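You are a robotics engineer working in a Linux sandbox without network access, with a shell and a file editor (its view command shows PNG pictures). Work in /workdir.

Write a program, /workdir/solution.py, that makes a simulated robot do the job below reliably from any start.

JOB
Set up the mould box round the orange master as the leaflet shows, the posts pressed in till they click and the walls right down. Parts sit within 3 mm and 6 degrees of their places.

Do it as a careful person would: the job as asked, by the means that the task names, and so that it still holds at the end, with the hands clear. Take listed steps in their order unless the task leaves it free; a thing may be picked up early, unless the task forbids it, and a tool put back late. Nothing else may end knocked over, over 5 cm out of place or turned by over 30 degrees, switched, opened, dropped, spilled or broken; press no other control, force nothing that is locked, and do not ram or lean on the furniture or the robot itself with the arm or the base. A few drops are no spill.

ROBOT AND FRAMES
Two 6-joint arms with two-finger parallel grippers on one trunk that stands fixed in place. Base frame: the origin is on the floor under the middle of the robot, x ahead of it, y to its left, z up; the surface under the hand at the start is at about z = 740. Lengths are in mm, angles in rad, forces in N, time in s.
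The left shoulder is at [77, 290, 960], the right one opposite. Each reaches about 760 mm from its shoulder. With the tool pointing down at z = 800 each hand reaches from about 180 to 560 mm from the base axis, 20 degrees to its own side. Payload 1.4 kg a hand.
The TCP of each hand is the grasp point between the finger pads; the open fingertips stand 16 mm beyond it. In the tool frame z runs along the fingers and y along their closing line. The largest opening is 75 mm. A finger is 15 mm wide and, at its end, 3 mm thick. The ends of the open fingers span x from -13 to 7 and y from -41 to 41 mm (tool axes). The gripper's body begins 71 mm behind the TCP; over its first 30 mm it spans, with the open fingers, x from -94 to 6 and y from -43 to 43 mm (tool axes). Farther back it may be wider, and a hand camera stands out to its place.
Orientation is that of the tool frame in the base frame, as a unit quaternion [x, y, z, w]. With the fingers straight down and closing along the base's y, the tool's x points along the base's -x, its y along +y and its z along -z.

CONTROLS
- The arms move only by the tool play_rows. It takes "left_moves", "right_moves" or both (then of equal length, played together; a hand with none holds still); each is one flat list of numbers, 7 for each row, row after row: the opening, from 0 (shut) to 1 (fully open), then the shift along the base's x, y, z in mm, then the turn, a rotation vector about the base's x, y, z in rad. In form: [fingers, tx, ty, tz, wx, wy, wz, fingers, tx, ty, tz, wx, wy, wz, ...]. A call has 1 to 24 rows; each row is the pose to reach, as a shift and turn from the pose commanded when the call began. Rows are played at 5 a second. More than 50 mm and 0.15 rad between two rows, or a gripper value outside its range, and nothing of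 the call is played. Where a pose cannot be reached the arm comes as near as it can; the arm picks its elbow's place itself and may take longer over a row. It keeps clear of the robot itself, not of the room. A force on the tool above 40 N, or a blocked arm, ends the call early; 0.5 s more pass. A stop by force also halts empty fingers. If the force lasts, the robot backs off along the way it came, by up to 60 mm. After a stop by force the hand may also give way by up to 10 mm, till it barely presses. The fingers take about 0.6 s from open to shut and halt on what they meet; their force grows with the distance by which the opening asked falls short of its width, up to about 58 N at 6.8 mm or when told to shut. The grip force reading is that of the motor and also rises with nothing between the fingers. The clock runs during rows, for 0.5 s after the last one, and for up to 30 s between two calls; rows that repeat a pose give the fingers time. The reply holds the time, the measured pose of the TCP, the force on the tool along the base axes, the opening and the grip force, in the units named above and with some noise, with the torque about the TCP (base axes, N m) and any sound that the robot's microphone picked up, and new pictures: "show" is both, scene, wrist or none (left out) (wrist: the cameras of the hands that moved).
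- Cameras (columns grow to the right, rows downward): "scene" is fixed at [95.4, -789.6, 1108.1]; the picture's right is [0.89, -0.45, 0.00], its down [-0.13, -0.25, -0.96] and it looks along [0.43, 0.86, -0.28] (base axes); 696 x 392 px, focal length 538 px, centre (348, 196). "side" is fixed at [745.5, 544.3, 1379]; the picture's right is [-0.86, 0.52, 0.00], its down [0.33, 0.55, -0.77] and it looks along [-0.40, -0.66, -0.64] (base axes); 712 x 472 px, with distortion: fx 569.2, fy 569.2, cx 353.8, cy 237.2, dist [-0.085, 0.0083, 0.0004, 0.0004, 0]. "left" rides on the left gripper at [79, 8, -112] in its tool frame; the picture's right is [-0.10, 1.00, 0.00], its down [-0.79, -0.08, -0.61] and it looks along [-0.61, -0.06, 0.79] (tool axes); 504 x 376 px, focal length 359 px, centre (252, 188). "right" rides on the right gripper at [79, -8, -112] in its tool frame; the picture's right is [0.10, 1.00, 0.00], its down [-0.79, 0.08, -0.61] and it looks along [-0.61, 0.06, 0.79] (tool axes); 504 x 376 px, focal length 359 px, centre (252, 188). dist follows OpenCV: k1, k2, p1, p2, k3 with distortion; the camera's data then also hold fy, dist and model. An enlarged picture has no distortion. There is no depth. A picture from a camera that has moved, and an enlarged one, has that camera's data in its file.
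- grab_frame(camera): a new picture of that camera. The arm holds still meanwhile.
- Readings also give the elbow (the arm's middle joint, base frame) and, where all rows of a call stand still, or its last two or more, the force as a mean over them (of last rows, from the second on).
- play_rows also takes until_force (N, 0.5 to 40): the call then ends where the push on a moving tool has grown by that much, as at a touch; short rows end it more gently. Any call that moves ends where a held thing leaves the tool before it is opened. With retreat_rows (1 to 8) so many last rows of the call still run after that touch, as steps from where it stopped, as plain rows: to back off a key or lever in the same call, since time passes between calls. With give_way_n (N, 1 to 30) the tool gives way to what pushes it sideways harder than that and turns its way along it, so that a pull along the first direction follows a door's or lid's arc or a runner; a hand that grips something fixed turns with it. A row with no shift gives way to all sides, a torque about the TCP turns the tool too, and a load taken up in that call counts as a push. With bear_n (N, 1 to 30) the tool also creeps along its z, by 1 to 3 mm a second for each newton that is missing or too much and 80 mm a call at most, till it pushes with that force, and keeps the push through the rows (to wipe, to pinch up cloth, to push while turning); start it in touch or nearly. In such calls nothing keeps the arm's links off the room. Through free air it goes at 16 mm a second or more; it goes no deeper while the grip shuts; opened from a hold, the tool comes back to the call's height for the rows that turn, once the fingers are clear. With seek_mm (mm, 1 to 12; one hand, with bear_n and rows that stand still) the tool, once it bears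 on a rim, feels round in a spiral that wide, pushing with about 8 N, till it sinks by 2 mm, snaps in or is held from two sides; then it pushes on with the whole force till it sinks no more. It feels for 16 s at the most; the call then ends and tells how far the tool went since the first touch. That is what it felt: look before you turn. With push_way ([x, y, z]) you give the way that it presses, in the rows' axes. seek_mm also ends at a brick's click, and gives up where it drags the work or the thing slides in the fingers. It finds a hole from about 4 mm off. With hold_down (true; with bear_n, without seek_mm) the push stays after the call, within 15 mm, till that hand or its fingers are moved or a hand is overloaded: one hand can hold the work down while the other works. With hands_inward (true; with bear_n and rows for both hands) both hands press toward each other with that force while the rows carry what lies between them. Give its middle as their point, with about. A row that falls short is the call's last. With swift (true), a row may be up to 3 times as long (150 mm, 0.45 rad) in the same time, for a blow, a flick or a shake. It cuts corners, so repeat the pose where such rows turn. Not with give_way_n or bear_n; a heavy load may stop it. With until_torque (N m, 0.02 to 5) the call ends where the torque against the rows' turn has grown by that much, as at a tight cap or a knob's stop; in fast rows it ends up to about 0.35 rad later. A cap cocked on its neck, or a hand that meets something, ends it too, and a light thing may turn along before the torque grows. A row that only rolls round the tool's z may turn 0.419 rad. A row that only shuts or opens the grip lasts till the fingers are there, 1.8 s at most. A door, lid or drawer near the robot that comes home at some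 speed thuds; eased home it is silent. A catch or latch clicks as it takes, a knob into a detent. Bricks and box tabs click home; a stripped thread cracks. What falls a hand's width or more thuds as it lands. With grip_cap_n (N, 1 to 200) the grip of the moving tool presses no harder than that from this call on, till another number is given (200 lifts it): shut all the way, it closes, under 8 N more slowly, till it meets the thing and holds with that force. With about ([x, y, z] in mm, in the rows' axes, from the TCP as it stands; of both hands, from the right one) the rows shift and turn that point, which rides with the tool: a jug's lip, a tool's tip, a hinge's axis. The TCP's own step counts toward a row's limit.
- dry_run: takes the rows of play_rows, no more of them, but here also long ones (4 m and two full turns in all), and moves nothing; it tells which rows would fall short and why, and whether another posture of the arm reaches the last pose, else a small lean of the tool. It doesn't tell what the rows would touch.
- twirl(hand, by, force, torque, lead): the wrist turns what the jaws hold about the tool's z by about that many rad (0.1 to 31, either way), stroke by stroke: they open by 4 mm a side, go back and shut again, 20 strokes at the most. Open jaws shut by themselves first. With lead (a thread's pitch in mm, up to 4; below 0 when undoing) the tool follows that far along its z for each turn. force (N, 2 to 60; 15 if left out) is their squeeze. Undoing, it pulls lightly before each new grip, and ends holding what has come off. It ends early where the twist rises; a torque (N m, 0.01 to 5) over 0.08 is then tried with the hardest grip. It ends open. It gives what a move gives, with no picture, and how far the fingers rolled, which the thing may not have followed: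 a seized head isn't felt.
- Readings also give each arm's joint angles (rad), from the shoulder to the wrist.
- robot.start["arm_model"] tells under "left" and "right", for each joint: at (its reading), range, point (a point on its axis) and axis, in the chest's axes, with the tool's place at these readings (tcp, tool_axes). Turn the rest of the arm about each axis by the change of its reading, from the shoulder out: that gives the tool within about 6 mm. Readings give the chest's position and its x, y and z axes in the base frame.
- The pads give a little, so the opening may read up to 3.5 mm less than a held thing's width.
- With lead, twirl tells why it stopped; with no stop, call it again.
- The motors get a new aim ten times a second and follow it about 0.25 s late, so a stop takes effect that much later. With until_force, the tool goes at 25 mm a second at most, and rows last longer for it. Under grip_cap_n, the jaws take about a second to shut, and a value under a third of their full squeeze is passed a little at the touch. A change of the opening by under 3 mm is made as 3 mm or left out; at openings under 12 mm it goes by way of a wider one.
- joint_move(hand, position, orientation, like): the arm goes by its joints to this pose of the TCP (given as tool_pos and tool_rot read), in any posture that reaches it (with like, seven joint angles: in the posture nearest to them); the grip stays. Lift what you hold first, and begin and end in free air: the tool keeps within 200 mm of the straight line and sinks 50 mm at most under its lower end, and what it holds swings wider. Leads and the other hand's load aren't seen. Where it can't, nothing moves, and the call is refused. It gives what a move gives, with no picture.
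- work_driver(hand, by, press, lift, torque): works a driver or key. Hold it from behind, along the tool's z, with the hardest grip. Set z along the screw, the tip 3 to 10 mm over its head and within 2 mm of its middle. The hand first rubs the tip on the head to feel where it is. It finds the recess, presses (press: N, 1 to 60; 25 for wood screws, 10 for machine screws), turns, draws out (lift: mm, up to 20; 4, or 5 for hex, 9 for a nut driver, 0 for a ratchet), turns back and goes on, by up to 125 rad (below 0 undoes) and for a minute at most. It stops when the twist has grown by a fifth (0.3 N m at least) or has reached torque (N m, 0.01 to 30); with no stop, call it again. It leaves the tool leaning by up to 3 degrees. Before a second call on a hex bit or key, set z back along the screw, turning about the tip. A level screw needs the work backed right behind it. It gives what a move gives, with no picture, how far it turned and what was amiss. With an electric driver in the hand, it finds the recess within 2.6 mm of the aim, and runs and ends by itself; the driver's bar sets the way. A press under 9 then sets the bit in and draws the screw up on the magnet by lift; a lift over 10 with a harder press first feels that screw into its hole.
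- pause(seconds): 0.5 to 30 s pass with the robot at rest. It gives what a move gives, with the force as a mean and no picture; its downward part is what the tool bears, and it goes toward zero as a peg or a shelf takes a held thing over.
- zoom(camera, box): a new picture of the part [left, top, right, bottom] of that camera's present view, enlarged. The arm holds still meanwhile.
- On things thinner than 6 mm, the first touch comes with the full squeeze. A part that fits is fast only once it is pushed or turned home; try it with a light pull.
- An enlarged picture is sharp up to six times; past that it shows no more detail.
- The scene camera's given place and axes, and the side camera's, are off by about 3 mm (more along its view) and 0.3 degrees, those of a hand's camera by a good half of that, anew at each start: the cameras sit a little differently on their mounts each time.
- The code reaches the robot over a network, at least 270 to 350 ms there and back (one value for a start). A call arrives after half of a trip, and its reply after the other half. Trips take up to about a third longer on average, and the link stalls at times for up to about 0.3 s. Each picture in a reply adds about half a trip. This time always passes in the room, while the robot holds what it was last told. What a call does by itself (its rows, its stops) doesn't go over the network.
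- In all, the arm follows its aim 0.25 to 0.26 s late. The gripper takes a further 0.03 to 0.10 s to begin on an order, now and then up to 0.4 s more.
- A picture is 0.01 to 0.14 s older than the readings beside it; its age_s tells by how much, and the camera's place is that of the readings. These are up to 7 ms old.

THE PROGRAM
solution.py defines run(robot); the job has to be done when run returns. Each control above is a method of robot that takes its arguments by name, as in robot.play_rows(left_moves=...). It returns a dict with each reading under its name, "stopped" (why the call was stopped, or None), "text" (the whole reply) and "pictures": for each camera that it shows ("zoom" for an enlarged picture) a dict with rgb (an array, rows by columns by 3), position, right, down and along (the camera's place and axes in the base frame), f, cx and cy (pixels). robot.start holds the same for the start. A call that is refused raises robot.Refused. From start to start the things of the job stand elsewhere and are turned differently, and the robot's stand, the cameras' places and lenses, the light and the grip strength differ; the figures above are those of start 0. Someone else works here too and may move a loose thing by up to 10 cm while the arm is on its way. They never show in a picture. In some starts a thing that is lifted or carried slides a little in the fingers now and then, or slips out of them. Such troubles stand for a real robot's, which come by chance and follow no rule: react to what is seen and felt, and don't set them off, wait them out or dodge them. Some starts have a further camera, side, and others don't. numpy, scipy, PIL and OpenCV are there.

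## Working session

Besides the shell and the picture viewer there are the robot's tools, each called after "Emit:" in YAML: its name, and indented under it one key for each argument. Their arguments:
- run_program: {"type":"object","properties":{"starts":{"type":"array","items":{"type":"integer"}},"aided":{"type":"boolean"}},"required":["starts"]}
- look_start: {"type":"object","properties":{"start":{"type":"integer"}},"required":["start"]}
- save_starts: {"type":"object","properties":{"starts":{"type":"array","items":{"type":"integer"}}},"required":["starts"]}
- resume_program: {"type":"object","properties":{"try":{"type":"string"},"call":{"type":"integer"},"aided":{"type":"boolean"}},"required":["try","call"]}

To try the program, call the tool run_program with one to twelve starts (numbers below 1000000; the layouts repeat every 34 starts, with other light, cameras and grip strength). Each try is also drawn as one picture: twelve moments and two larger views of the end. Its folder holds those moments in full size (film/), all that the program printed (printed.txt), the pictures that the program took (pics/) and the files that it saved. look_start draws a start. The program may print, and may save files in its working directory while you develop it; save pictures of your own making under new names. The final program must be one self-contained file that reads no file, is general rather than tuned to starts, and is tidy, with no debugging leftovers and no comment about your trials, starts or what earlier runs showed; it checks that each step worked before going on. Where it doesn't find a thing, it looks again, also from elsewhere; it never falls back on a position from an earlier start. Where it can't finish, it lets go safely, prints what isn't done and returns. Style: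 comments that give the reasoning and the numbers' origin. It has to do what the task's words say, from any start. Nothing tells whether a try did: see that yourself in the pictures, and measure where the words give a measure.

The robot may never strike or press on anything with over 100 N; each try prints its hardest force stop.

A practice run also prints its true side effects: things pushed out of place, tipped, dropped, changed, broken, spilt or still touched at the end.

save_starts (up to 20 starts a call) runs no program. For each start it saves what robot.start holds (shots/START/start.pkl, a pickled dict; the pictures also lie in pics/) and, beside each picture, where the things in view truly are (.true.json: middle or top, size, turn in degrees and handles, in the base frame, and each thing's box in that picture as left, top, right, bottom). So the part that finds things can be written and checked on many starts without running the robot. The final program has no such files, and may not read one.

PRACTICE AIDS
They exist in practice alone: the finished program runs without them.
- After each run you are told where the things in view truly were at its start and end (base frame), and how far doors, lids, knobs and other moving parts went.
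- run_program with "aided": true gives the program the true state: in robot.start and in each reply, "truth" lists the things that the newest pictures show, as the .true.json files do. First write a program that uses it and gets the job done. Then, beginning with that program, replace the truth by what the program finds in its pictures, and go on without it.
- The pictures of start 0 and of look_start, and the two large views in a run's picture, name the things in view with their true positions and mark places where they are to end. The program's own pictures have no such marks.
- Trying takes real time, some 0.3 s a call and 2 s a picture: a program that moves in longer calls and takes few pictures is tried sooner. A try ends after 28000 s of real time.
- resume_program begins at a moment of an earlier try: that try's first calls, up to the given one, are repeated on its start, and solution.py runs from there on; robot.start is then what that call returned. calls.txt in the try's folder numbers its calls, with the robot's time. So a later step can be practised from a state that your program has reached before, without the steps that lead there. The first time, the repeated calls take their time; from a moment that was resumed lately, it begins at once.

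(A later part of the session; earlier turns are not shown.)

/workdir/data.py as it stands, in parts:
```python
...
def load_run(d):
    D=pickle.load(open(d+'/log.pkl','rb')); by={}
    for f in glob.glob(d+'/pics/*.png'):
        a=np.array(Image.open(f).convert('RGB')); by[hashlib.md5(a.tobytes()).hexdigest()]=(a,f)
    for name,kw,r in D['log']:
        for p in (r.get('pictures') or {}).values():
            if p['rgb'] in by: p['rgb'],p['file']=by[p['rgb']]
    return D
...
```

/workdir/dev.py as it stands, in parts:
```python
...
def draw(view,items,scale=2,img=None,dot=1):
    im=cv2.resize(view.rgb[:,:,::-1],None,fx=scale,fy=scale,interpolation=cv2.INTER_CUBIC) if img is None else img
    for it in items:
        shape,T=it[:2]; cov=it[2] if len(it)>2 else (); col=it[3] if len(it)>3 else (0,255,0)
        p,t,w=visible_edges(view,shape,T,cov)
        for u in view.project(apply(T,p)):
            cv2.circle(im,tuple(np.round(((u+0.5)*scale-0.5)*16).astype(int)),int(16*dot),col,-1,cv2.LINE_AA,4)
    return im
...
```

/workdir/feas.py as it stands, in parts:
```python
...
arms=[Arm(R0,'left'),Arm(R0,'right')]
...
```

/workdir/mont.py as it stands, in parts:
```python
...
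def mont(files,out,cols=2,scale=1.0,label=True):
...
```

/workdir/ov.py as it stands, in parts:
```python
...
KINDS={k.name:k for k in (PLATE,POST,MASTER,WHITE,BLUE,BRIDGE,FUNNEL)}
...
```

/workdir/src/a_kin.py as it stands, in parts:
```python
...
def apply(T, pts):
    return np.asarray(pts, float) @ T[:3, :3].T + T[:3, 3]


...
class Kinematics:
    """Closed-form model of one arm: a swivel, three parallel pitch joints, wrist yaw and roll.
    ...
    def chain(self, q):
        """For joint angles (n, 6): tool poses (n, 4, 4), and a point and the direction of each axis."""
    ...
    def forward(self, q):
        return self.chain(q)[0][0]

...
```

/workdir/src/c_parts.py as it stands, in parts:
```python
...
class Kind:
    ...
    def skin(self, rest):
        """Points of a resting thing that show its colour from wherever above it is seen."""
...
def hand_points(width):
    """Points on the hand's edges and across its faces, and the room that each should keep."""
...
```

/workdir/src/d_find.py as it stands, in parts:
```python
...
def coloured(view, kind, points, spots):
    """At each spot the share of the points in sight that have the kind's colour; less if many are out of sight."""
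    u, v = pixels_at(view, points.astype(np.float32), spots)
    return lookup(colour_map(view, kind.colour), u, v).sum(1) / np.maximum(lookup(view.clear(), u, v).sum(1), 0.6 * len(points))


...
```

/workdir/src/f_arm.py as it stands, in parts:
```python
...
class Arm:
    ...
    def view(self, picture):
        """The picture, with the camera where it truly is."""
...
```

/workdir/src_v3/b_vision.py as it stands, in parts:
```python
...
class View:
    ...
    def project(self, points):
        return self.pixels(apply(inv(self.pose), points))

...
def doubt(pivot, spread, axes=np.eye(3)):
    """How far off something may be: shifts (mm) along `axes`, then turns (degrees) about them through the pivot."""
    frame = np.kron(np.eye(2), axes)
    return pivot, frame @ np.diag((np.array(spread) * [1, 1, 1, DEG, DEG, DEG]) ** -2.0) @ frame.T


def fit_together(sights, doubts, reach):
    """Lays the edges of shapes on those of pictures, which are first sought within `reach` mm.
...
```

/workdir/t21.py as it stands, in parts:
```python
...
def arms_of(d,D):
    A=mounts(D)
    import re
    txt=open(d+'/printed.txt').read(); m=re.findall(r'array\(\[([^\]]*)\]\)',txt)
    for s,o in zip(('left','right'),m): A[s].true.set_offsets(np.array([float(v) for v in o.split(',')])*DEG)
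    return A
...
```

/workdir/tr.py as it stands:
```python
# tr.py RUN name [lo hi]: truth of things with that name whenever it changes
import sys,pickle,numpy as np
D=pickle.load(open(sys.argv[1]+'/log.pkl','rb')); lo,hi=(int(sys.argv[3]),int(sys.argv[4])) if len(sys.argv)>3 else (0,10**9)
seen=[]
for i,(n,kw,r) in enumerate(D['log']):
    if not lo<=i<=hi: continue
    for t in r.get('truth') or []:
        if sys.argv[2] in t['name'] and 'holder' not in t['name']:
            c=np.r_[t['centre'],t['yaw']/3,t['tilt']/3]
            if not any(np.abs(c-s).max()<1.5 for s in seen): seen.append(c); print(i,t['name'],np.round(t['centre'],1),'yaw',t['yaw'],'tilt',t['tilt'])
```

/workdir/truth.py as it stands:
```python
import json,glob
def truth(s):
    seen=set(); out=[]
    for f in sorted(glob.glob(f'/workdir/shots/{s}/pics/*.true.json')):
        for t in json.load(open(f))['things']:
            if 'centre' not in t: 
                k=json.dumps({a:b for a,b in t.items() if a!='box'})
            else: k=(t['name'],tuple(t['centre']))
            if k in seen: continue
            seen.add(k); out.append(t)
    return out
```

View /workdir/pics/m.png

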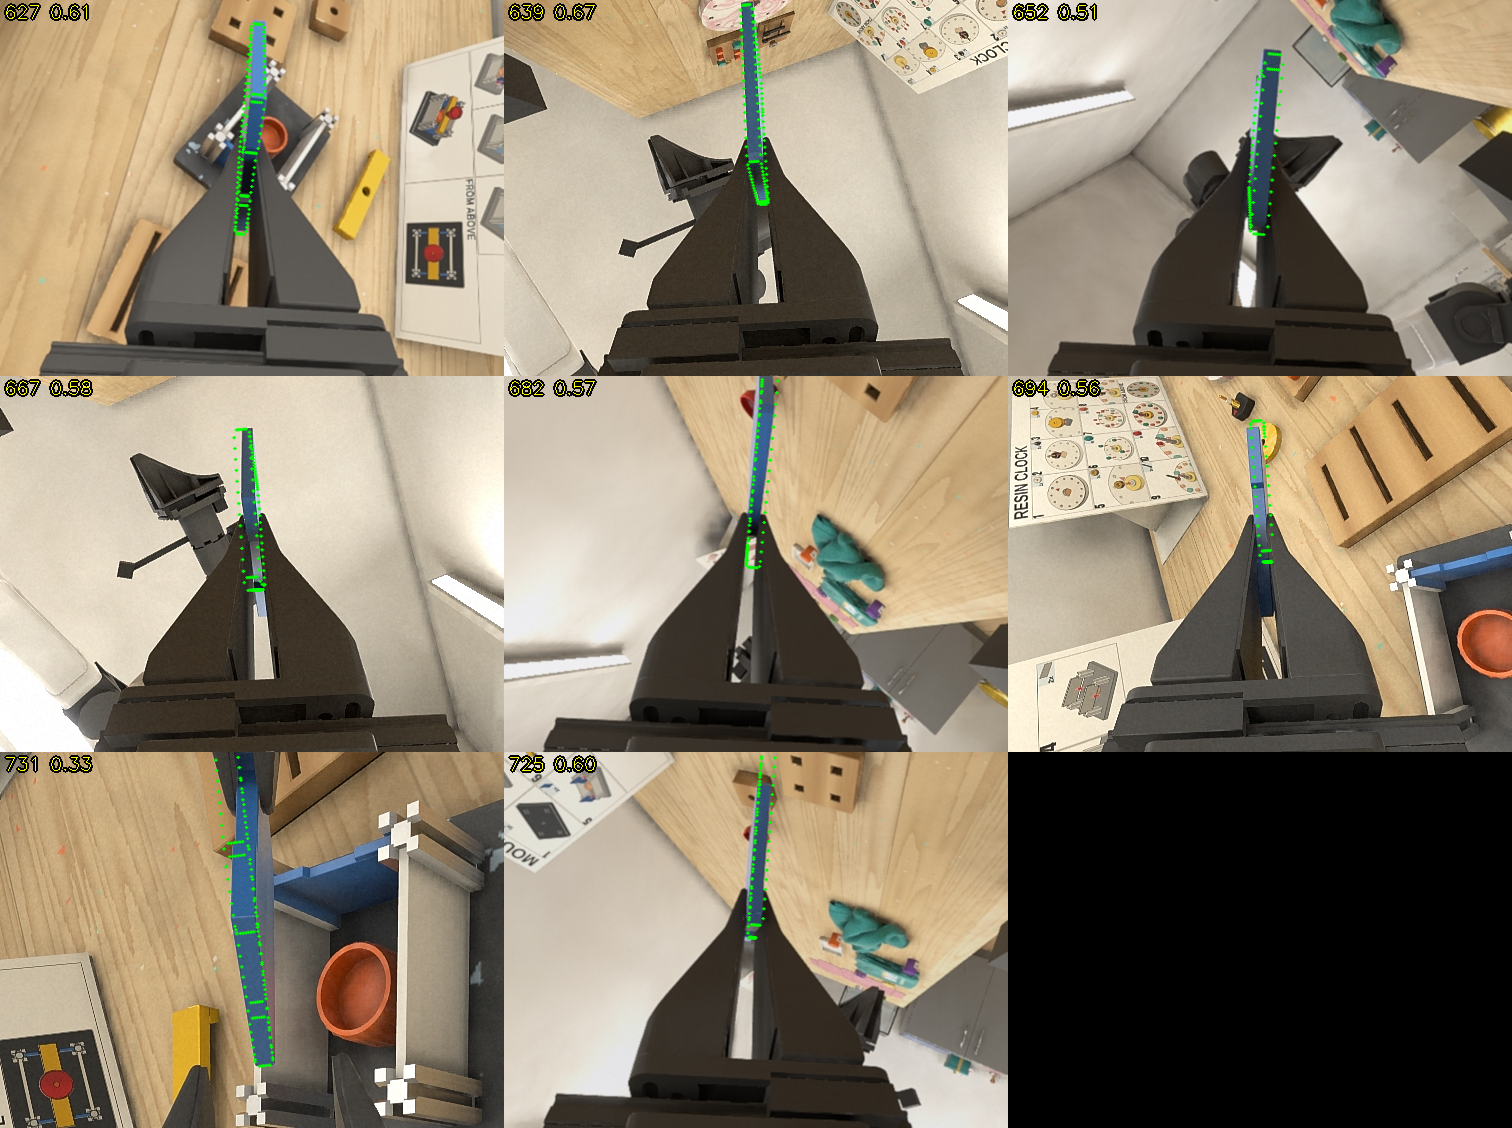

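```bash
cd /workdir; K=move,take,near,landed,gripped,trouble,fallen?,fallen,examine,pass
echo 81; python3 nl.py runs/018_start81 430 480 $K;  python3 tr.py runs/018_start81 master; python3 nl.py runs/018_start81 580 700 move,trouble,pass,held,placed,gripped; python3 tr.py runs/018_start81 blue 570 720
```

```text
81
430 gripped 19.2 [-0.4 -0.2  1.8  0.1  0.1 -0.1]
437 move master right 2.3 tilt 36 [0. 0.]
440 examine r master [ 351.8 -134.4  740. ] 0.74 0.74 [ 1.  -0.9  2.7  0.6 -0.9  0. ]
440 take right master [-1.6 -0.7 -0.1  0.  -0.   0. ] 64.6
442 examine r master [ 352.5 -135.5  742.7] 0.09 0.08 [-1.2 -0.  -1.  -0.2  0.2 -0. ]
442 near 0.09 [-1.2 -0.  -1. ]
442 trouble the master isn't under the hand
445 move master right 2.3 tilt 36 [0. 0.]
451 trouble the master isn't where it was
457 fallen? master 0.69 [ 396.5 -187.5  763.5]
463 fallen master 0.50 [ 399.2 -188.5  740.9] up [0.02, 0.01, 1.0]
463 move master right 2.3 tilt 36 [0. 0.]
465 examine r master [ 399.2 -188.5  740.9] 0.73 0.24 [-2.6 -1.1  0.7  0.6  0.   0.1]
465 take right master [-2.6 -1.1  0.7  0.6  0.   0. ] 64.6
467 examine r master [ 396.7 -189.6  741.7] 0.84 0.84 [-0.4  1.4 -0.7 -1.2  1.3 -0. ]
467 near 0.84 [-0.4  1.4 -0.7]
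469 landed [ 1.5  0.8  1.5  0.1 -0.3  0.2]
470 gripped 45.8 [-1.2 -0.7  0.5 -0.3  0.4  0.1]
0 fluted master model [ 354. -134.  756.] yaw 123.0 tilt 0
441 fluted master model [ 398. -189.  756.] yaw 137.0 tilt 0
471 fluted master model [ 397. -189.  769.] yaw 137.0 tilt 0
472 fluted master model [556. -40. 838.] yaw 169.0 tilt 1
476 fluted master model [558. -38. 783.] yaw 168.0 tilt 0
479 fluted master model [561. -38. 784.] yaw 170.0 tilt 1
483 fluted master model [561. -40. 778.] yaw 166.0 tilt 0
484 fluted master model [560. -39. 772.] yaw 168.0 tilt 0
581 placed white wall 0.94 [ 0.1  0.  -0.2 -0.2 -0.4 -0.1]
581 move blue wall right 16.7 tilt 48 [55.  0.]
589 gripped 4.0 [ 1.   0.2 -0.  -0.1 -0.4  0. ]
596 held blue wall 0.54 [-0.1 -0.7  1.7 -0.   0.8 -0.1]
596 trouble the blue wall can't be set there as it is held
600 held blue wall 0.62 [-2.3  0.3  0.8 -0.1 -0.2  0.3]
600 pass right blue wall 41.9 [423.3 -32.6 981.4] z [0.15, 0.72, -0.67] taker z [0.71, -0.51, -0.48]
604 held blue wall 0.64 [-0.8  0.4  0.3 -0.  -0.3  0.3]
609 gripped 4.1 [ 0.5  0.8  0.9 -0.1  0.5 -1. ]
613 held blue wall 0.72 [-0.2 -0.2  0.  -0.2  0.9  0.3]
615 held blue wall 0.72 [-0.4  0.2  0.  -0.   0.2 -0. ]
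615 pass left blue wall 1.9 [488.5 -30.5 953.9] z [0.28, -0.92, -0.28] taker z [0.12, 0.67, -0.74]
617 held blue wall 0.73 [-0.6 -0.1  0.3  0.   0.2 -0. ]
621 gripped 4.0 [-0.6  0.2  1.4 -0.  -0.3  0.1]
626 held blue wall 0.62 [-2.5 -1.2  3.7  0.2 -1.1 -0.1]
628 held blue wall 0.62 [ 0.4  1.2 -0.9 -0.1  0.  -0.1]
633 held blue wall 0.59 [ 1.3 -0.3  0.4 -0.1  0.3 -0.3]
636 held blue wall 0.56 [ 0.6  0.1 -2.6  0.   0.1  0.1]
640 held blue wall 0.59 [-0.2 -0.3  0.1  0.1 -0.1 -0.2]
643 held blue wall 0.51 [-0.2 -0.3 -0.9  0.2 -0.4 -0.2]
648 held blue wall 0.62 [ 1.9  0.5 -2.3 -0.1  0.3  0. ]
652 held blue wall 0.61 [-1.  -0.2  1.5 -0.2 -0.4 -0.1]
658 placed blue wall 0.52 [-0.3  0.4 -0.5 -0.1  0.2 -0.2]
658 move blue wall right 10.9 tilt 48 [55.  0.]
667 gripped 4.0 [-0.1 -0.9 -0.4 -0.1 -0.1 -0. ]
668 trouble the blue wall can't be set there as it is held
672 held blue wall 0.57 [-1.6  0.6  0.2 -0.2  0.7  0.2]
678 held blue wall 0.53 [ 1.  -0.7  1.  -0.1 -1.4  0.1]
681 held blue wall 0.68 [ 0.2  0.  -0.   0.1  0.2  0.2]
688 held blue wall 0.59 [-0.5  0.2  0.  -0.2 -0.1  0.1]
693 held blue wall 0.67 [-0.3 -0.7  0.5  0.4  0.2  0.2]
570 notched blue wall [ 518. -251.  774.] yaw -110.0 tilt 0
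570 notched blue wall [ 609. -284.  774.] yaw -110.0 tilt 0
590 notched blue wall [ 518. -251.  787.] yaw -110.0 tilt 1
591 notched blue wall [579.  -8. 875.] yaw 168.0 tilt 6
592 notched blue wall [577.  17. 856.] yaw 163.0 tilt 1
597 notched blue wall [576.  17. 869.] yaw 163.0 tilt 1
599 notched blue wall [575.  16. 867.] yaw 163.0 tilt 1
603 notched blue wall [424. -15. 966.] yaw -164.0 tilt 83
616 notched blue wall [500. -56. 930.] yaw 132.0 tilt 64
629 notched blue wall [540. -92. 866.] yaw 161.0 tilt 1
634 notched blue wall [541. -89. 848.] yaw 162.0 tilt 6
637 notched blue wall [542. -91. 849.] yaw 161.0 tilt 6
638 notched blue wall [544. -90. 849.] yaw 162.0 tilt 7
644 notched blue wall [541. -90. 838.] yaw 163.0 tilt 5
645 notched blue wall [541. -90. 829.] yaw 162.0 tilt 6
646 notched blue wall [543. -91. 815.] yaw 162.0 tilt 1
649 notched blue wall [544. -91. 793.] yaw 162.0 tilt 1
650 notched blue wall [543. -91. 782.] yaw 162.0 tilt 1
668 notched blue wall [ 609. -284.  788.] yaw -110.0 tilt 1
669 notched blue wall [ 598. -282.  867.] yaw -110.0 tilt 1
671 notched blue wall [ 595. -282.  868.] yaw -110.0 tilt 2
673 notched blue wall [574.  13. 857.] yaw 162.0 tilt 0
679 notched blue wall [576.  14. 838.] yaw 162.0 tilt 5
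682 notched blue wall [575.  14. 840.] yaw 162.0 tilt 5
683 notched blue wall [576.  14. 844.] yaw 162.0 tilt 5
684 notched blue wall [576.  14. 847.] yaw 162.0 tilt 6
685 notched blue wall [578.  16. 848.] yaw 162.0 tilt 6
690 notched blue wall [575.  15. 836.] yaw 162.0 tilt 6
691 notched blue wall [577.  13. 812.] yaw 162.0 tilt 0
694 notched blue wall [578.  14. 788.] yaw 162.0 tilt 0
695 notched blue wall [577.  14. 782.] yaw 162.0 tilt 0
```

```bash
cd /workdir; K=move,take,near,landed,gripped,trouble,fallen?,fallen,examine,pass
echo 94; python3 nl.py runs/018_start94 280 345 $K;  python3 tr.py runs/018_start94 post 250 345; echo 64; python3 nl.py runs/018_start64 205 260 $K;  python3 tr.py runs/018_start64 post 180 260
```

```text
94
288 move post right 3.3 tilt 54 [-55. -42.]
293 examine r post [285.8 255.5 750. ] 0.74 0.74 0.43 0.37 0.60 0.60 [ 1.5 -1.3  2.8  0.1 -0.1 -1.6]
294 examine r post [280.8 192.  750. ] 0.40 0.40 0.34 0.34 0.44 0.44 0.09 0.25 0.28 0.58 0.07 0.14 0.21 0.46 [-2.6  6.6  3.1  0.  -0.1 -4.6]
294 take right post [ 4.  -0.8  1.8 -0.  -0.   0.1] 38.0
296 examine r post [287.2 254.1 752.7] 0.01 0.01 [ 0.4 -0.1 -0.1  0.   0.1 -0.7]
296 near 0.01 [ 0.4 -0.1 -0.1]
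296 trouble the post isn't under the hand
299 move post left 3.5 tilt 54 [-55.  42.]
308 trouble the post isn't where it was
315 fallen? post 0.77 [335.5 238.9 758. ]
321 fallen post 0.32 [344.8 259.5 753.9] up [1.0, -0.04, -0.0]
321 fallen? post 0.52 [339.5 254.9 767.2]
321 fallen? post 0.52 [319.5 238.9 823. ]
321 fallen? post 0.50 [331.5 218.9 762.1]
323 fallen? post 0.68 [333.5 240.9 758. ]
323 fallen? post 0.47 [337.5 256.9 783. ]
323 fallen? post 0.44 [325.5 220.9 776.6]
323 fallen? post 0.43 [345.5 160.9 816. ]
329 fallen post 0.17 [369.8 135.2 728.3] up [-0.47, -0.84, 0.27]
331 fallen? post 0.68 [329.5 240.9 767.2]
331 fallen? post 0.54 [313.5 248.9 804. ]
331 fallen? post 0.50 [297.5 248.9 822.4]
337 fallen post 0.31 [346.7 257.9 759.8] up [0.52, 0.82, 0.23]
337 fallen? post 0.49 [341.5 228.9 769.3]
339 fallen? post 0.71 [331.5 228.9 764.7]
339 fallen? post 0.53 [319.5  68.9 809.2]
345 fallen post 0.15 [323.4  48.6 753. ] up [1.0, 0.02, -0.01]
345 fallen? post 0.53 [339.5  52.9 767.2]
345 fallen? post 0.52 [319.5 216.9 824.6]
250 slotted corner post [435. -47. 794.] yaw 3.0 tilt 1
250 slotted corner post [326.  96. 750.] yaw -51.0 tilt 90
250 slotted corner post [464. 298. 750.] yaw 158.0 tilt 90
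250 slotted corner post [430.  34. 780.] yaw -88.0 tilt 0
253 slotted corner post [435. -50. 793.] yaw 3.0 tilt 1
254 slotted corner post [434. -49. 795.] yaw 3.0 tilt 1
255 slotted corner post [435. -49. 791.] yaw 3.0 tilt 2
259 slotted corner post [433. -51. 785.] yaw 2.0 tilt 1
260 slotted corner post [433. -50. 781.] yaw 2.0 tilt 0
278 slotted corner post [326.  96. 750.] yaw -142.0 tilt 90
279 slotted corner post [326.  97. 766.] yaw -158.0 tilt 90
280 slotted corner post [296. 187. 860.] yaw 167.0 tilt 90
281 slotted corner post [283. 230. 774.] yaw 62.0 tilt 90
283 slotted corner post [284. 231. 753.] yaw 133.0 tilt 90
284 slotted corner post [286. 231. 756.] yaw 162.0 tilt 90
285 slotted corner post [280. 232. 750.] yaw 8.0 tilt 90
287 slotted corner post [280. 232. 750.] yaw 81.0 tilt 90
295 slotted corner post [336. 236. 750.] yaw 21.0 tilt 90
64
208 move post left 3.0 tilt 48 [ 55. -42.]
213 examine l post [397.6 261.8 750. ] 0.73 0.73 0.40 0.40 0.55 0.55 [ 0.2 -1.6  0.7  0.4  0.5 -1. ]
214 examine l post [374.9 322.3 750. ] 0.36 0.37 0.27 0.27 0.36 0.36 0.37 0.32 0.11 0.07 0.31 0.24 0.10 0.07 [ 3.  -3.8  1.4  0.   0.3 -4.1]
215 examine l post [401.8 315.7 750. ] 0.07 0.06 0.07 0.07 0.07 0.06 [-0.3  2.3  0.6  0.1 -0.1  2.8]
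215 take left post [-1.8 -1.  -0.2  0.   0.   0. ] 38.0
217 examine l post [397.9 260.2 750.9] 0.09 0.09 [-0.3  3.3  0.9 -0.6  0.4 -0.1]
217 near 0.09 [-0.3  3.3  0.9]
217 trouble the post isn't under the hand
220 move post left 3.4 tilt 59 [ 55. -42.]
227 trouble the post isn't where it was
234 fallen? post 0.70 [370.3 338.4 772.9]
240 fallen post 0.38 [380.2 317.2 752.6] up [1.0, 0.02, 0.02]
240 fallen? post 0.53 [362.3 354.4 781.2]
240 fallen? post 0.49 [374.3 322.4 782.6]
240 fallen? post 0.44 [390.3  86.4 764.7]
246 fallen post 0.24 [376.8 101.7 858.7] up [0.22, 0.2, -0.96]
248 fallen? post 0.43 [464.3 504.4 773.7]
254 fallen post 0.16 [406.4 472.1 845.4] up [0.84, 0.53, -0.08]
254 fallen? post 0.42 [448.3 476.4 815.7]
254 fallen? post 0.39 [464.3 488.4 771.9]
254 fallen? post 0.38 [404.3 192.4 764.7]
256 fallen? post 0.72 [368.3 340.4 764.6]
256 fallen? post 0.53 [352.3 336.4 822.4]
256 fallen? post 0.47 [392.3 204.4 775.9]
180 slotted corner post [392. 281. 750.] yaw -71.0 tilt 90
180 slotted corner post [422. 235. 750.] yaw 75.0 tilt 90
180 slotted corner post [502. 345. 750.] yaw 95.0 tilt 90
180 slotted corner post [528. 214. 783.] yaw -90.0 tilt 0
190 slotted corner post [525. 215. 794.] yaw -90.0 tilt 1
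191 slotted corner post [513. -17. 866.] yaw -97.0 tilt 1
196 slotted corner post [515. -15. 791.] yaw -97.0 tilt 1
199 slotted corner post [516. -14. 785.] yaw -97.0 tilt 0
200 slotted corner post [516. -14. 781.] yaw -97.0 tilt 0
216 slotted corner post [374. 337. 750.] yaw -71.0 tilt 90
```

```bash
cd /workdir; K=move,take,near,landed,gripped,trouble,fallen,pass
echo 67; python3 nl.py runs/018_start67 385 420 $K,examine; python3 nl.py runs/018_start67 421 1000 move,gripped,trouble,fallen,landed;  python3 tr.py runs/018_start67 post 360 720 | grep "tilt [89]"; echo 66; python3 nl.py runs/018_start66 432 480 $K,examine;  python3 tr.py runs/018_start66 blue 0 480
```

```text
67
386 move post right 4.2 tilt 42 [-55. -42.]
391 examine r post [254.7 190.9 750. ] 0.76 0.75 0.35 0.36 0.56 0.57 [-2.5 -1.3  4.2  0.3 -0.1  3.3]
392 examine r post [242.  128.2 750. ] 0.40 0.40 0.30 0.30 0.40 0.40 0.18 0.40 0.26 0.45 0.08 0.11 0.22 0.42 [-0.5  3.5  4.2  0.1  0.   0.2]
392 take right post [ 2.   4.4  3.2 -0.  -0.   0. ] 38.0
394 examine r post [252.2 189.6 754.1] 0.88 0.88 [ 1.6 -2.8 -0.6 -0.2  0.1 -0.8]
394 near 0.88 [ 1.6 -2.8 -0.6]
399 landed [ -0.9  -2.1 -28.4  -0.1   0.6   0.1]
400 gripped 0.0 [ -1.8  -1.8 -28.4  -0.2   0.6   0.2]
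400 trouble the post wasn't gripped
403 move post right 6.5 tilt 42 [-55. -42.]
408 examine r post [251.4 192.9 750. ] 0.75 0.75 0.50 0.51 0.56 0.56 [ 0.6 -3.5  3.9  0.3  0.1 -2.7]
409 examine r post [241.2 129.8 750. ] 0.40 0.41 0.33 0.33 0.42 0.42 0.23 0.11 0.32 0.56 0.08 0.10 0.22 0.44 [0.8 4.4 4.3 0.3 0.1 0.3]
409 take right post [-0.1 -0.2 -0.3 -0.   0.   0.1] 38.0
411 examine r post [252.1 189.4 753.8] 0.90 0.90 [ 1.6 -2.4 -0.5 -0.3 -0.2 -0.9]
411 near 0.90 [ 1.6 -2.4 -0.5]
416 landed [ -5.  -10.6 -30.8  -1.2   0.9   0.3]
417 gripped 0.0 [ -5.  -10.6 -30.8  -1.2   0.9   0.3]
417 trouble the post wasn't gripped
433 fallen post 0.34 [251.7 186.5 751.8] up [-0.05, -1.0, -0.01]
439 fallen post 0.21 [363.  143.8 727.1] up [-0.97, 0.14, 0.18]
445 fallen post 0.25 [381.7  79.5 744. ] up [0.99, 0.0, -0.11]
453 fallen post 0.16 [405.7 104.9 731.1] up [0.99, -0.14, 0.01]
459 fallen post 0.18 [344.3 -43.7 759.4] up [0.76, 0.65, 0.03]
469 fallen post 0.36 [368.5 -45.7 744.7] up [0.27, 0.96, -0.0]
475 fallen post 0.25 [387.2 -48.8 741.5] up [-0.49, -0.87, 0.08]
656 move post left 4.9 tilt 90 None
665 landed [ 1.5 -1.8  1.8 -0.5 -0.5  0.3]
666 gripped 19.0 [ 1.6 -1.9  2.1 -0.5 -0.5  0.3]
675 move post right 3.9 tilt 42 [-55. -42.]
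688 landed [  0.3  -0.3 -26.3   0.    0.5   0.1]
689 gripped 0.0 [  0.5   0.1 -26.    0.1   0.5   0.1]
689 trouble the post wasn't gripped
692 move post right 6.1 tilt 42 [-55. -42.]
705 landed [  0.2   0.2 -24.    0.5   0.5   0.5]
706 gripped 0.0 [ -0.2  -0.9 -25.    0.3   0.5   0.5]
706 trouble the post wasn't gripped
722 fallen post 0.36 [249.3 259.1 752.2] up [-1.0, 0.03, -0.01]
728 fallen post 0.11 [173.  176.2 783.5] up [-0.19, 0.95, 0.27]
736 fallen post 0.17 [350.2 502.8 770.7] up [-0.29, -0.84, -0.46]
744 fallen post 0.38 [249.2 259.3 753.5] up [-1.0, 0.03, -0.01]
752 fallen post 0.22 [364.7  88.2 739. ] up [-0.81, -0.58, -0.0]
758 fallen post 0.18 [372.2 126.2 774.7] up [0.58, -0.73, -0.37]
945 move post left 5.1 tilt 90 None
955 landed [ 1.7 -0.3 -0.  -0.   0.1 -0.5]
956 gripped 19.0 [ 1.6 -0.6 -0.  -0.   0.1 -0.6]
965 move post right 3.7 tilt 42 [-55. -42.]
974 landed [-0.5  0.5 -0.2  0.5 -0.1  0.1]
975 gripped 18.7 [-0.6  0.5  1.2  0.3 -0.2  0.1]
360 slotted corner post [457. 334. 750.] yaw 123.0 tilt 90
377 slotted corner post [456. 334. 750.] yaw -152.0 tilt 90
378 slotted corner post [457. 334. 764.] yaw -136.0 tilt 90
379 slotted corner post [248. 162. 774.] yaw -148.0 tilt 90
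381 slotted corner post [247. 163. 752.] yaw 119.0 tilt 90
382 slotted corner post [248. 162. 754.] yaw 116.0 tilt 89
383 slotted corner post [245. 164. 750.] yaw -26.0 tilt 90
385 slotted corner post [246. 164. 750.] yaw 80.0 tilt 90
666 slotted corner post [244. 165. 750.] yaw -19.0 tilt 90
667 slotted corner post [244. 165. 765.] yaw 45.0 tilt 90
668 slotted corner post [247. 232. 772.] yaw -43.0 tilt 90
670 slotted corner post [247. 233. 753.] yaw 63.0 tilt 89
671 slotted corner post [248. 233. 755.] yaw 91.0 tilt 89
672 slotted corner post [244. 235. 750.] yaw -17.0 tilt 90
674 slotted corner post [243. 235. 750.] yaw 80.0 tilt 90
66
436 move blue wall left 4.1 tilt 36 [-55.   0.]
441 examine l blue wall [ 499.4 -175.1  740. ] 0.65 0.63 0.32 0.25 0.44 0.21 [-1.9  1.6  1.7 -2.  -1.3 -3.2]
441 take left blue wall [  9.2 -11.   -2.3  -0.    0.   -1.7] 23.0
441 trouble the blue wall lies otherwise than it did
443 move blue wall right 5.3 tilt 48 [-55.   0.]
447 examine r blue wall [ 489.  -163.7  740. ] 0.60 0.60 0.60 0.53 0.20 0.21 [-1.1 -0.2  4.6 -0.3 -0.  -1.7]
447 take right blue wall [-9.1  8.7  2.9  0.   0.   1.4] 23.0
447 trouble the blue wall lies otherwise than it did
459 fallen blue wall 0.43 [ 489.1 -164.8  746.5] up [-0.01, -0.0, 1.0]
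459 move blue wall left 6.8 tilt 36 [-55.   0.]
462 examine l blue wall [ 489.1 -164.8  746.5] 0.65 0.65 0.18 0.23 0.13 0.62 [ 4.  -2.8 -0.2 -0.5 -0.3 -0.5]
462 take left blue wall [ 4.  -2.8 -0.2 -0.5 -0.3 -0.5] 23.0
464 examine l blue wall [ 493.1 -167.6  746.3] 0.71 0.71 [ 0.7  1.6  0.9 -0.2  0.3  0.6]
464 near 0.71 [0.7 1.6 0.9]
465 landed [-0.5 -0.3 -1.3 -0.2 -0.3 -0.1]
466 gripped 3.9 [-1.3  0.6 -0.1  0.1  0.  -0.1]
0 notched blue wall [ 488. -163.  774.] yaw -64.0 tilt 0
0 notched blue wall [ 575. -122.  774.] yaw -64.0 tilt 0
467 notched blue wall [ 488. -162.  786.] yaw -64.0 tilt 0
468 notched blue wall [527.  72. 860.] yaw -96.0 tilt 1
472 notched blue wall [529.  67. 848.] yaw -96.0 tilt 6
475 notched blue wall [528.  67. 850.] yaw -96.0 tilt 6
479 notched blue wall [526.  68. 838.] yaw -97.0 tilt 5
480 notched blue wall [526.  69. 829.] yaw -96.0 tilt 6
```

```bash
cd /workdir; python3 - <<'EOF'
import pickle,numpy as np
D=pickle.load(open('runs/018_start67/log.pkl','rb'))
for i in (393,395,396,399,684,685,970,973):
    n,kw,r=D['log'][i]; print(i,n,{k:(len(v)//7 if isinstance(v,list) else v) for k,v in kw.items()}); print('   ',[l[:260] for l in r['text'].split('\n') if not any(l.startswith(p) for p in ('left_','right_','time','chest','truth','picture'))][:4], r['right_joint angles'],r['right_elbow'],r['right_tool_pos'],r['right_wrist_force'])
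EOF
python3 - <<'EOF'
import pickle,glob,collections,re
C=collections.Counter()
for d in sorted(glob.glob('/workdir/runs/01[5-8]_*/log.pkl')):
    D=pickle.load(open(d,'rb'))
    for i,(n,kw,r) in enumerate(D['log']):
        for l in r.get('text','').split('\n'):
            if not any(l.startswith(p) for p in ('left_','right_','time','chest','truth','picture')): C[re.sub(r'[-\d.]+','#',l)[:230]]+=1
for l,c in C.most_common(25): print(c,l)
EOF
```

```text
393 play_rows {'right_moves': 20}
    ["right hand out of reach, approached as far as the arm can: row 16 (row 16: the arm would meet the robot's body; short by 4.0 mm and 0.0 rad)", "right joints allow a turn about the tool's z of: [0.349, -0.873]"] [1.145, 0.449, 0.0, 2.122, -0.311, 1.361, -0.122] [115.0, -176.8, 1197.9] [228.5, 143.0, 839.2] [-0.5, 0.4, 2.6]
395 play_rows {'right_moves': 12}
    ["right joints allow a turn about the tool's z of: [0.349, -0.524]"] [1.14, 0.538, 0.0, 2.15, -0.415, 1.375, -0.117] [125.0, -159.1, 1186.9] [231.5, 138.5, 805.7] [-0.3, -0.8, 1.1]
396 play_rows {'right_moves': 3}
    ["right joints allow a turn about the tool's z of: [0.349, -0.524]"] [1.141, 0.545, 0.0, 2.149, -0.422, 1.372, -0.115] [125.0, -158.0, 1185.9] [230.8, 139.7, 804.4] [-1.4, -1.4, 1.1]
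399 play_rows {'right_moves': 3}
    ["right joints allow a turn about the tool's z of: [0.349, -0.524]"] [1.143, 0.55, 0.0, 2.145, -0.436, 1.379, -0.12] [125.9, -155.9, 1184.9] [232.8, 142.2, 804.7] [-1.2, -1.2, 0.5]
684 play_rows {'right_moves': 10}
    ["right joints allow a turn about the tool's z of: [0.349, -0.349]"] [1.215, 0.723, 0.0, 1.794, -0.253, 1.415, -0.075] [128.0, -118.0, 1158.3] [228.4, 216.2, 808.4] [-0.6, -1.0, 1.1]
685 play_rows {'right_moves': 3}
    ["right joints allow a turn about the tool's z of: [0.349, -0.524]"] [1.216, 0.73, 0.0, 1.794, -0.26, 1.426, -0.075] [128.1, -116.1, 1157.0] [228.8, 216.2, 805.4] [-0.3, -2.6, 0.7]
970 zoom {'camera': 'right', 'box': 0}
8826 left joints allow a turn about the tool's z of: [#, #]
8167 # times; it has an f, cx and cy of its own
6928 taken
6239 right joints allow a turn about the tool's z of: [#, #]
159 stops so far: #
149 heard: snap
7 stopped in row # (left hand): the held thing left the tool; the commanded pose is now the measured one
5 right hand out of reach, approached as far as the arm can: row # (row #: the arm would meet the robot's body; short by # mm and # rad)
4 stopped in row # (left hand): the arm was blocked; the commanded pose is now the measured one
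2 left hand out of reach, approached as far as the arm can: row # (row #: the arm would meet the robot's body; short by # mm and # rad)
2 stopped in row # (right hand): the held thing left the tool; the commanded pose is now the measured oneTraceback (most recent call last):
  File "<stdin>", line 4, in <module>
KeyError: 'right_joint angles'
```

```bash
cd /workdir; cat > t28.py <<'EOF'
from feas import *
A={'left':arms[0],'right':arms[1]}
np.set_printoptions(precision=2,suppress=True,linewidth=200)
for d in sorted(glob.glob('/workdir/runs/0*/log.pkl')):
    try: D=pickle.load(open(d,'rb'))
    except Exception: continue
    for i,e in enumerate(D['log']):
        if len(e)!=3 or not isinstance(e[2],dict): continue
        n,kw,r=e
        for l in r.get('text','').split('\n'):
            if 'would meet' in l:
                s=l.split()[0]
                if s not in A: continue
                q=np.array(r[s+'_joint angles'])[Kinematics.USED]; T,P,_=A[s].motors.chain(q)
                print(d[14:-8],i,s,l[l.find('(row'):][:90],'\n    q',q,'wrist',P[0,3].round(),'cross',P[0,4].round(),'tcp',T[0,:3,3].round())
EOF
python3 t28.py
```

```text
015_start75 525 left (row 14: the arm would meet the robot's body; short by 5.0 mm and 0.035 rad) 
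    q [ 0.57 -0.69  2.39  0.92  1.47 -0.05] wrist [ 147.  244. 1192.] cross [ 178.  224. 1127.] tcp [206. 188. 962.]
016_start86 267 left (row 21: the arm would meet the robot's body; short by 9.0 mm and 0.017 rad) 
    q [1.46 0.15 1.72 1.31 2.06 1.5 ] wrist [  95.  -10. 1204.] cross [  94.   -7. 1130.] tcp [132.   8. 963.]
018_start67 393 right (row 16: the arm would meet the robot's body; short by 4.0 mm and 0.0 rad) 
    q [ 1.15  0.45  2.12 -0.31  1.36 -0.12] wrist [ 191.  -11. 1024.] cross [215.  41. 977.] tcp [229. 143. 839.]
018_start67 410 right (row 17: the arm would meet the robot's body; short by 19.0 mm and 0.0 rad) 
    q [ 1.14  0.47  2.11 -0.31  1.36 -0.13] wrist [ 195.   -9. 1021.] cross [219.  42. 973.] tcp [233. 143. 835.]
018_start67 682 right (row 15: the arm would meet the robot's body; short by 19.0 mm and 0.0 rad) 
    q [ 1.21  0.66  1.75 -0.17  1.41 -0.07] wrist [ 197.   65. 1025.] cross [217. 119. 978.] tcp [231. 222. 841.]
018_start67 699 right (row 13: the arm would meet the robot's body; short by 18.0 mm and 0.0 rad) 
    q [ 1.21  0.64  1.78 -0.18  1.41 -0.08] wrist [ 195.   59. 1025.] cross [215. 113. 978.] tcp [229. 215. 840.]
018_start84 792 right (row 12: the arm would meet the robot's body; short by 8.0 mm and 0.0 rad) 
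    q [ 1.13  0.72  2.52 -1.44  1.69 -0.63] wrist [158. -92. 908.] cross [188. -27. 890.] tcp [293.  88. 818.]
```

View /workdir/start0/pics/000_side.png

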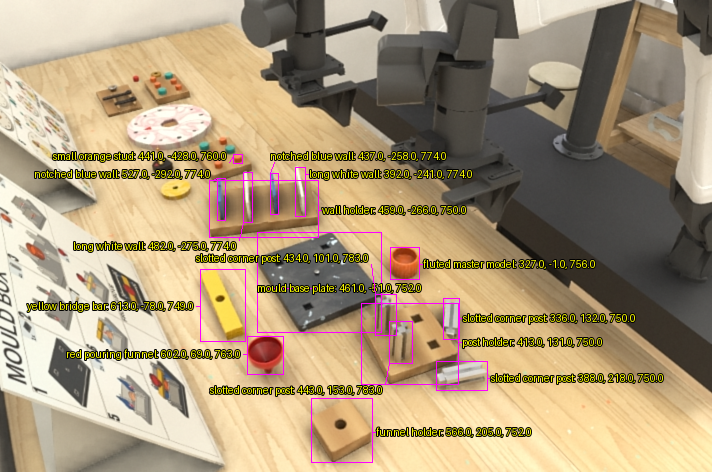

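```bash
cd /workdir; cat > t28.py <<'EOF'
from feas import *
A={'left':arms[0],'right':arms[1]}
np.set_printoptions(precision=0,suppress=True,linewidth=200)
def nearest(s,q):
    T=A[s].motors.forward(q); P=apply(T,hand_points(38)[0]); d=np.hypot(np.maximum(P[:,0]-160,0),np.maximum(P[:,2]-890,0)); i=d.argmin()
    return d[i],P[i],hand_points(38)[0][i]
D=pickle.load(open('runs/018_start67/log.pkl','rb'))
for i in (393,395,399,410,416,682,685,688,705,974):
    r=D['log'][i][2]; print(i,*nearest('right',np.array(r['right_joint angles'])[Kinematics.USED]))
# closest approaches that worked
out=[]
for d in sorted(glob.glob('/workdir/runs/01[5-8]*/log.pkl')):
    D=pickle.load(open(d,'rb'))
    for n in D['notes']:
        if n[1]=='landed':
            j=n[0]
            while 'left_joint angles' not in D['log'][j][2] or D['log'][j][0]!='play_rows': j-=1
            s='left' if 'left_moves' in D['log'][j][1] else 'right'
            out.append((*nearest(s,np.array(D['log'][j][2][s+'_joint angles'])[Kinematics.USED]),n[2][0],d[14:-8],j))
for o in sorted(out,key=lambda o:o[0])[:14]: print('%.0f'%o[0],*o[1:])
EOF
python3 t28.py
```

```text
393 14.40734692023423 [174.  75. 893.] [  7.  43. -92.]
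395 14.749779756864484 [175.  67. 865.] [   7.   43. -100.]
399 15.351418664420294 [175.  70. 863.] [   7.   43. -100.]
410 17.889626202241327 [178.  70. 893.] [   7.   43. -100.]
416 18.645849853026903 [179.  78. 864.] [   7.   43. -100.]
682 16.77255406217354 [176. 154. 894.] [  7.  43. -92.]
685 12.971413229417806 [173. 144. 865.] [   7.   43. -100.]
688 13.560170530342248 [174. 145. 863.] [   7.   43. -100.]
705 12.164470881987484 [172. 139. 861.] [   7.   43. -100.]
974 52.41006215491825 [212. 203. 839.] [   7.   43. -100.]
12 [172. 139. 861.] [   7.   43. -100.] [  0.   0. -24.] 018_start67 705
14 [174. 145. 863.] [   7.   43. -100.] [  0.  -0. -26.] 018_start67 688
15 [175.  70. 863.] [   7.   43. -100.] [ -1.  -2. -28.] 018_start67 399
16 [176.  97. 869.] [ -94.  -43. -100.] [-0. -0.  1.] 017_start92 450
19 [179.  78. 864.] [   7.   43. -100.] [ -5. -11. -31.] 018_start67 416
24 [ 184. -123.  856.] [-94. -43. -62.] [ 1. -1.  1.] 018_start64 817
25 [183. 161. 899.] [ -75.    0. -175.] [ 1. -1.  0.] 016_start86 262
28 [188.  81. 831.] [-94. -43. -62.] [ 2. -2.  2.] 018_start67 665
29 [189.  76. 859.] [   7.  -43. -100.] [ 0. -1.  1.] 018_start66 563
30 [190. -32. 846.] [-94. -43. -62.] [ 1. -1.  2.] 016_start85 691
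31 [191.  95. 890.] [ -66.   22. -200.] [-0. -1. -0.] 018_start81 392
33 [193. -83. 830.] [ 102.   22. -137.] [1. 0. 2.] 018_start81 730
35 [195. -54. 819.] [ 102.   22. -137.] [2. 0. 2.] 018_start84 379
36 [ 196. -151.  841.] [ 102.  -22. -137.] [0. 0. 1.] 017_start81 414
```

```bash
cd /workdir; cat data.py | head -40; cat t27.py | head -40
```

```text
from feas import *
class Fake:
    def __init__(s,start): s.start=start
def load_run(d):
    D=pickle.load(open(d+'/log.pkl','rb')); by={}
    for f in glob.glob(d+'/pics/*.png'):
        a=np.array(Image.open(f).convert('RGB')); by[hashlib.md5(a.tobytes()).hexdigest()]=(a,f)
    for name,kw,r in D['log']:
        for p in (r.get('pictures') or {}).values():
            if p['rgb'] in by: p['rgb'],p['file']=by[p['rgb']]
    return D
def all_truth(D):
    seen={}
    for name,kw,r in D['log']:
        for t in r.get('truth') or []:
            if 'size' in t: seen[(t['name'],tuple(np.round(np.array(t['centre'])/8)))]=t
    out=[]
    for t in seen.values():
        if not any(o['name']==t['name'] and np.linalg.norm(np.subtract(o['centre'],t['centre']))<5 for o in out): out.append(t)
    return out
RUNS=sorted(glob.glob('runs/00[89]_start*'))
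def setup(d):
    D=load_run(d); rob=Fake(D['log'][0][2]); arms={s:Arm(rob,s) for s in('left','right')}
    cal=pickle.load(open('cals.pkl','rb'))[d]
    for s,a in arms.items(): a.true.offsets,a.mount=cal[s]
    pics=[(kw['camera'],r['pictures'][kw['camera']]) for n,kw,r in D['log'] if n=='grab_frame']
    views=[arms[c].view(p) for c,p in pics]
    things=true_things(all_truth(D)); P=[t for t in things if t.kind is PLATE][0].T
    rng=np.random.default_rng(0)
    Q=max((fit(views[6],PLATE.shape,nudged(P,rng.normal(size=3)*[6,6,0],np.zeros(3)),(20,20,.1,.01,.01,4),12) for r in range(12)),key=lambda x:x[1])[0]
    for t in things: t.T=Q@inv(P)@t.T
    return arms,views,things
RUNS=[r for r in RUNS if not r.endswith('45')]
# locate on stored survey views
from t21 import *
import time
def views_near(d,D,lo,hi,c,n=3):
    A=arms_of(d,D); out=[]
    for i in range(lo,hi):
        name,kw,r=D['log'][i]
        if name=='grab_frame':
            a=A[kw['camera']]; a.width=75; v=a.view(r['pictures'][kw['camera']]); u=v.project(c)
            if v.inside(u,50) and sample(v.clear(),u[None])[0]>.5: out.append((np.linalg.norm(v.pose[:3,3]-c),i,v))
    out.sort(key=lambda e:e[0]); pick=[]
    for _,i,v in out:
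        if all(np.linalg.norm(v.pose[:3,3]-w.pose[:3,3])>90 for _,w in pick): pick.append((i,v))
    return pick[:n]
if __name__=='__main__':
  ims=[]
  for d,kind,lo,hi,c in (('runs/017_start81',BLUE,523,631,[546,-268,762]),('runs/017_start94',MASTER,567,734,[377,-10,772]),('runs/017_start96',FUNNEL,68,250,[579,94,756])):
    D=load_run(d); c=np.array(c,float); V=views_near(d,D,lo,hi,c); print(d,[i for i,v in V],len(kind.falls()))
    t=time.time(); f=search(V[0][1],kind,c+[40,30,0],200,4.0,3,kind.falls()); print(' search %.1fs'%(time.time()-t),[('%.2f'%s,apply(T,kind.middle).round()) for s,T in f])
    t=time.time(); T,s=locate([(v,[]) for i,v in V],kind,c+[8,-8,0]); print(' locate %.1fs'%(time.time()-t),s,apply(T,kind.middle)-c,T[2,:3])
    ims+=[draw(v,[(kind.shape,T,v.covers)],1) for i,v in V]
  mont(ims,'pics/m.png',3)
```

```bash
cd /workdir; cat > t29.py <<'EOF'
# components of locate's merit for noted 'fallen' results
from t21 import *
import time
def stored(d,D,A,i):
    out=[];j=i
    while len(out)<3:
        name,kw,r=D['log'][j]
        if name=='grab_frame': a=A[kw['camera']]; a.width=75; out.append(a.view(r['pictures'][kw['camera']]))
        j-=1
    return out[::-1]
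if __name__=='__main__':
  ims=[]
  for d,idx in (('runs/018_start94',[321,337]),('runs/018_start64',[240]),('runs/018_start67',[433,469]),('runs/018_start81',[463]),('runs/018_start66',[459])):
    D=load_run(d); A=arms_of(d,D)
    for n in D['notes']:
        if n[1]=='fallen' and n[0] in idx:
            kind=KINDS[n[2]]; T=n[4]; V=stored(d,D,A,n[0]); middle=apply(T,kind.middle)
            sights=[(v,kind.shape,T,[],[0,i+1]) for i,v in enumerate(V)]
            (ch,*cams),sup=fit_together(sights,[doubt(middle,(6,6,6,7,7,7))]+[doubt(middle,(1,1,1,.2,.2,.2))]*3,3)
            print(d,n[0],kind.name,'%.2f'%n[3],sup,[round(float(coloured(v,kind,kind.skin(T),np.zeros((1,3),np.float32))[0]),2) for v in V],[np.linalg.norm(apply(c,middle)-middle).round(1) for c in cams])
            for v,c in zip(V,cams):
                im=draw(v,[(kind.shape,c@T,v.covers)],2,dot=.8); u=(v.project(middle)*2).astype(int); u=np.clip(u,110,np.array(im.shape[1::-1])-110); ims.append(im[u[1]-110:u[1]+110,u[0]-110:u[0]+110])
  mont(ims,'pics/m.png',6)
EOF
python3 t29.py
```

```text
runs/018_start94 321 post 0.32 [0.39 0.68 0.42] [1.0, 1.0, 1.0] [np.float64(0.4), np.float64(1.5), np.float64(1.2)]
runs/018_start94 337 post 0.31 [0.32 0.3  0.48] [0.97, 1.0, 1.0] [np.float64(0.8), np.float64(0.4), np.float64(1.1)]
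runs/018_start64 240 post 0.38 [0.46 0.82 0.45] [1.0, 1.0, 1.0] [np.float64(1.1), np.float64(1.3), np.float64(1.2)]
runs/018_start67 433 post 0.34 [0.52 0.76 0.43] [1.0, 1.0, 0.97] [np.float64(0.9), np.float64(1.6), np.float64(0.9)]
runs/018_start67 469 post 0.36 [0.36 0.12 0.13] [0.58, 0.57, 0.4] [np.float64(0.6), np.float64(0.9), np.float64(0.4)]
runs/018_start81 463 master 0.50 [0.76 0.3  0.76] [0.99, 1.0, 0.96] [np.float64(0.4), np.float64(0.4), np.float64(0.3)]
runs/018_start66 459 blue wall 0.43 [0.51 0.66 0.56] [1.0, 0.96, 1.0] [np.float64(0.3), np.float64(1.7), np.float64(1.6)]
```

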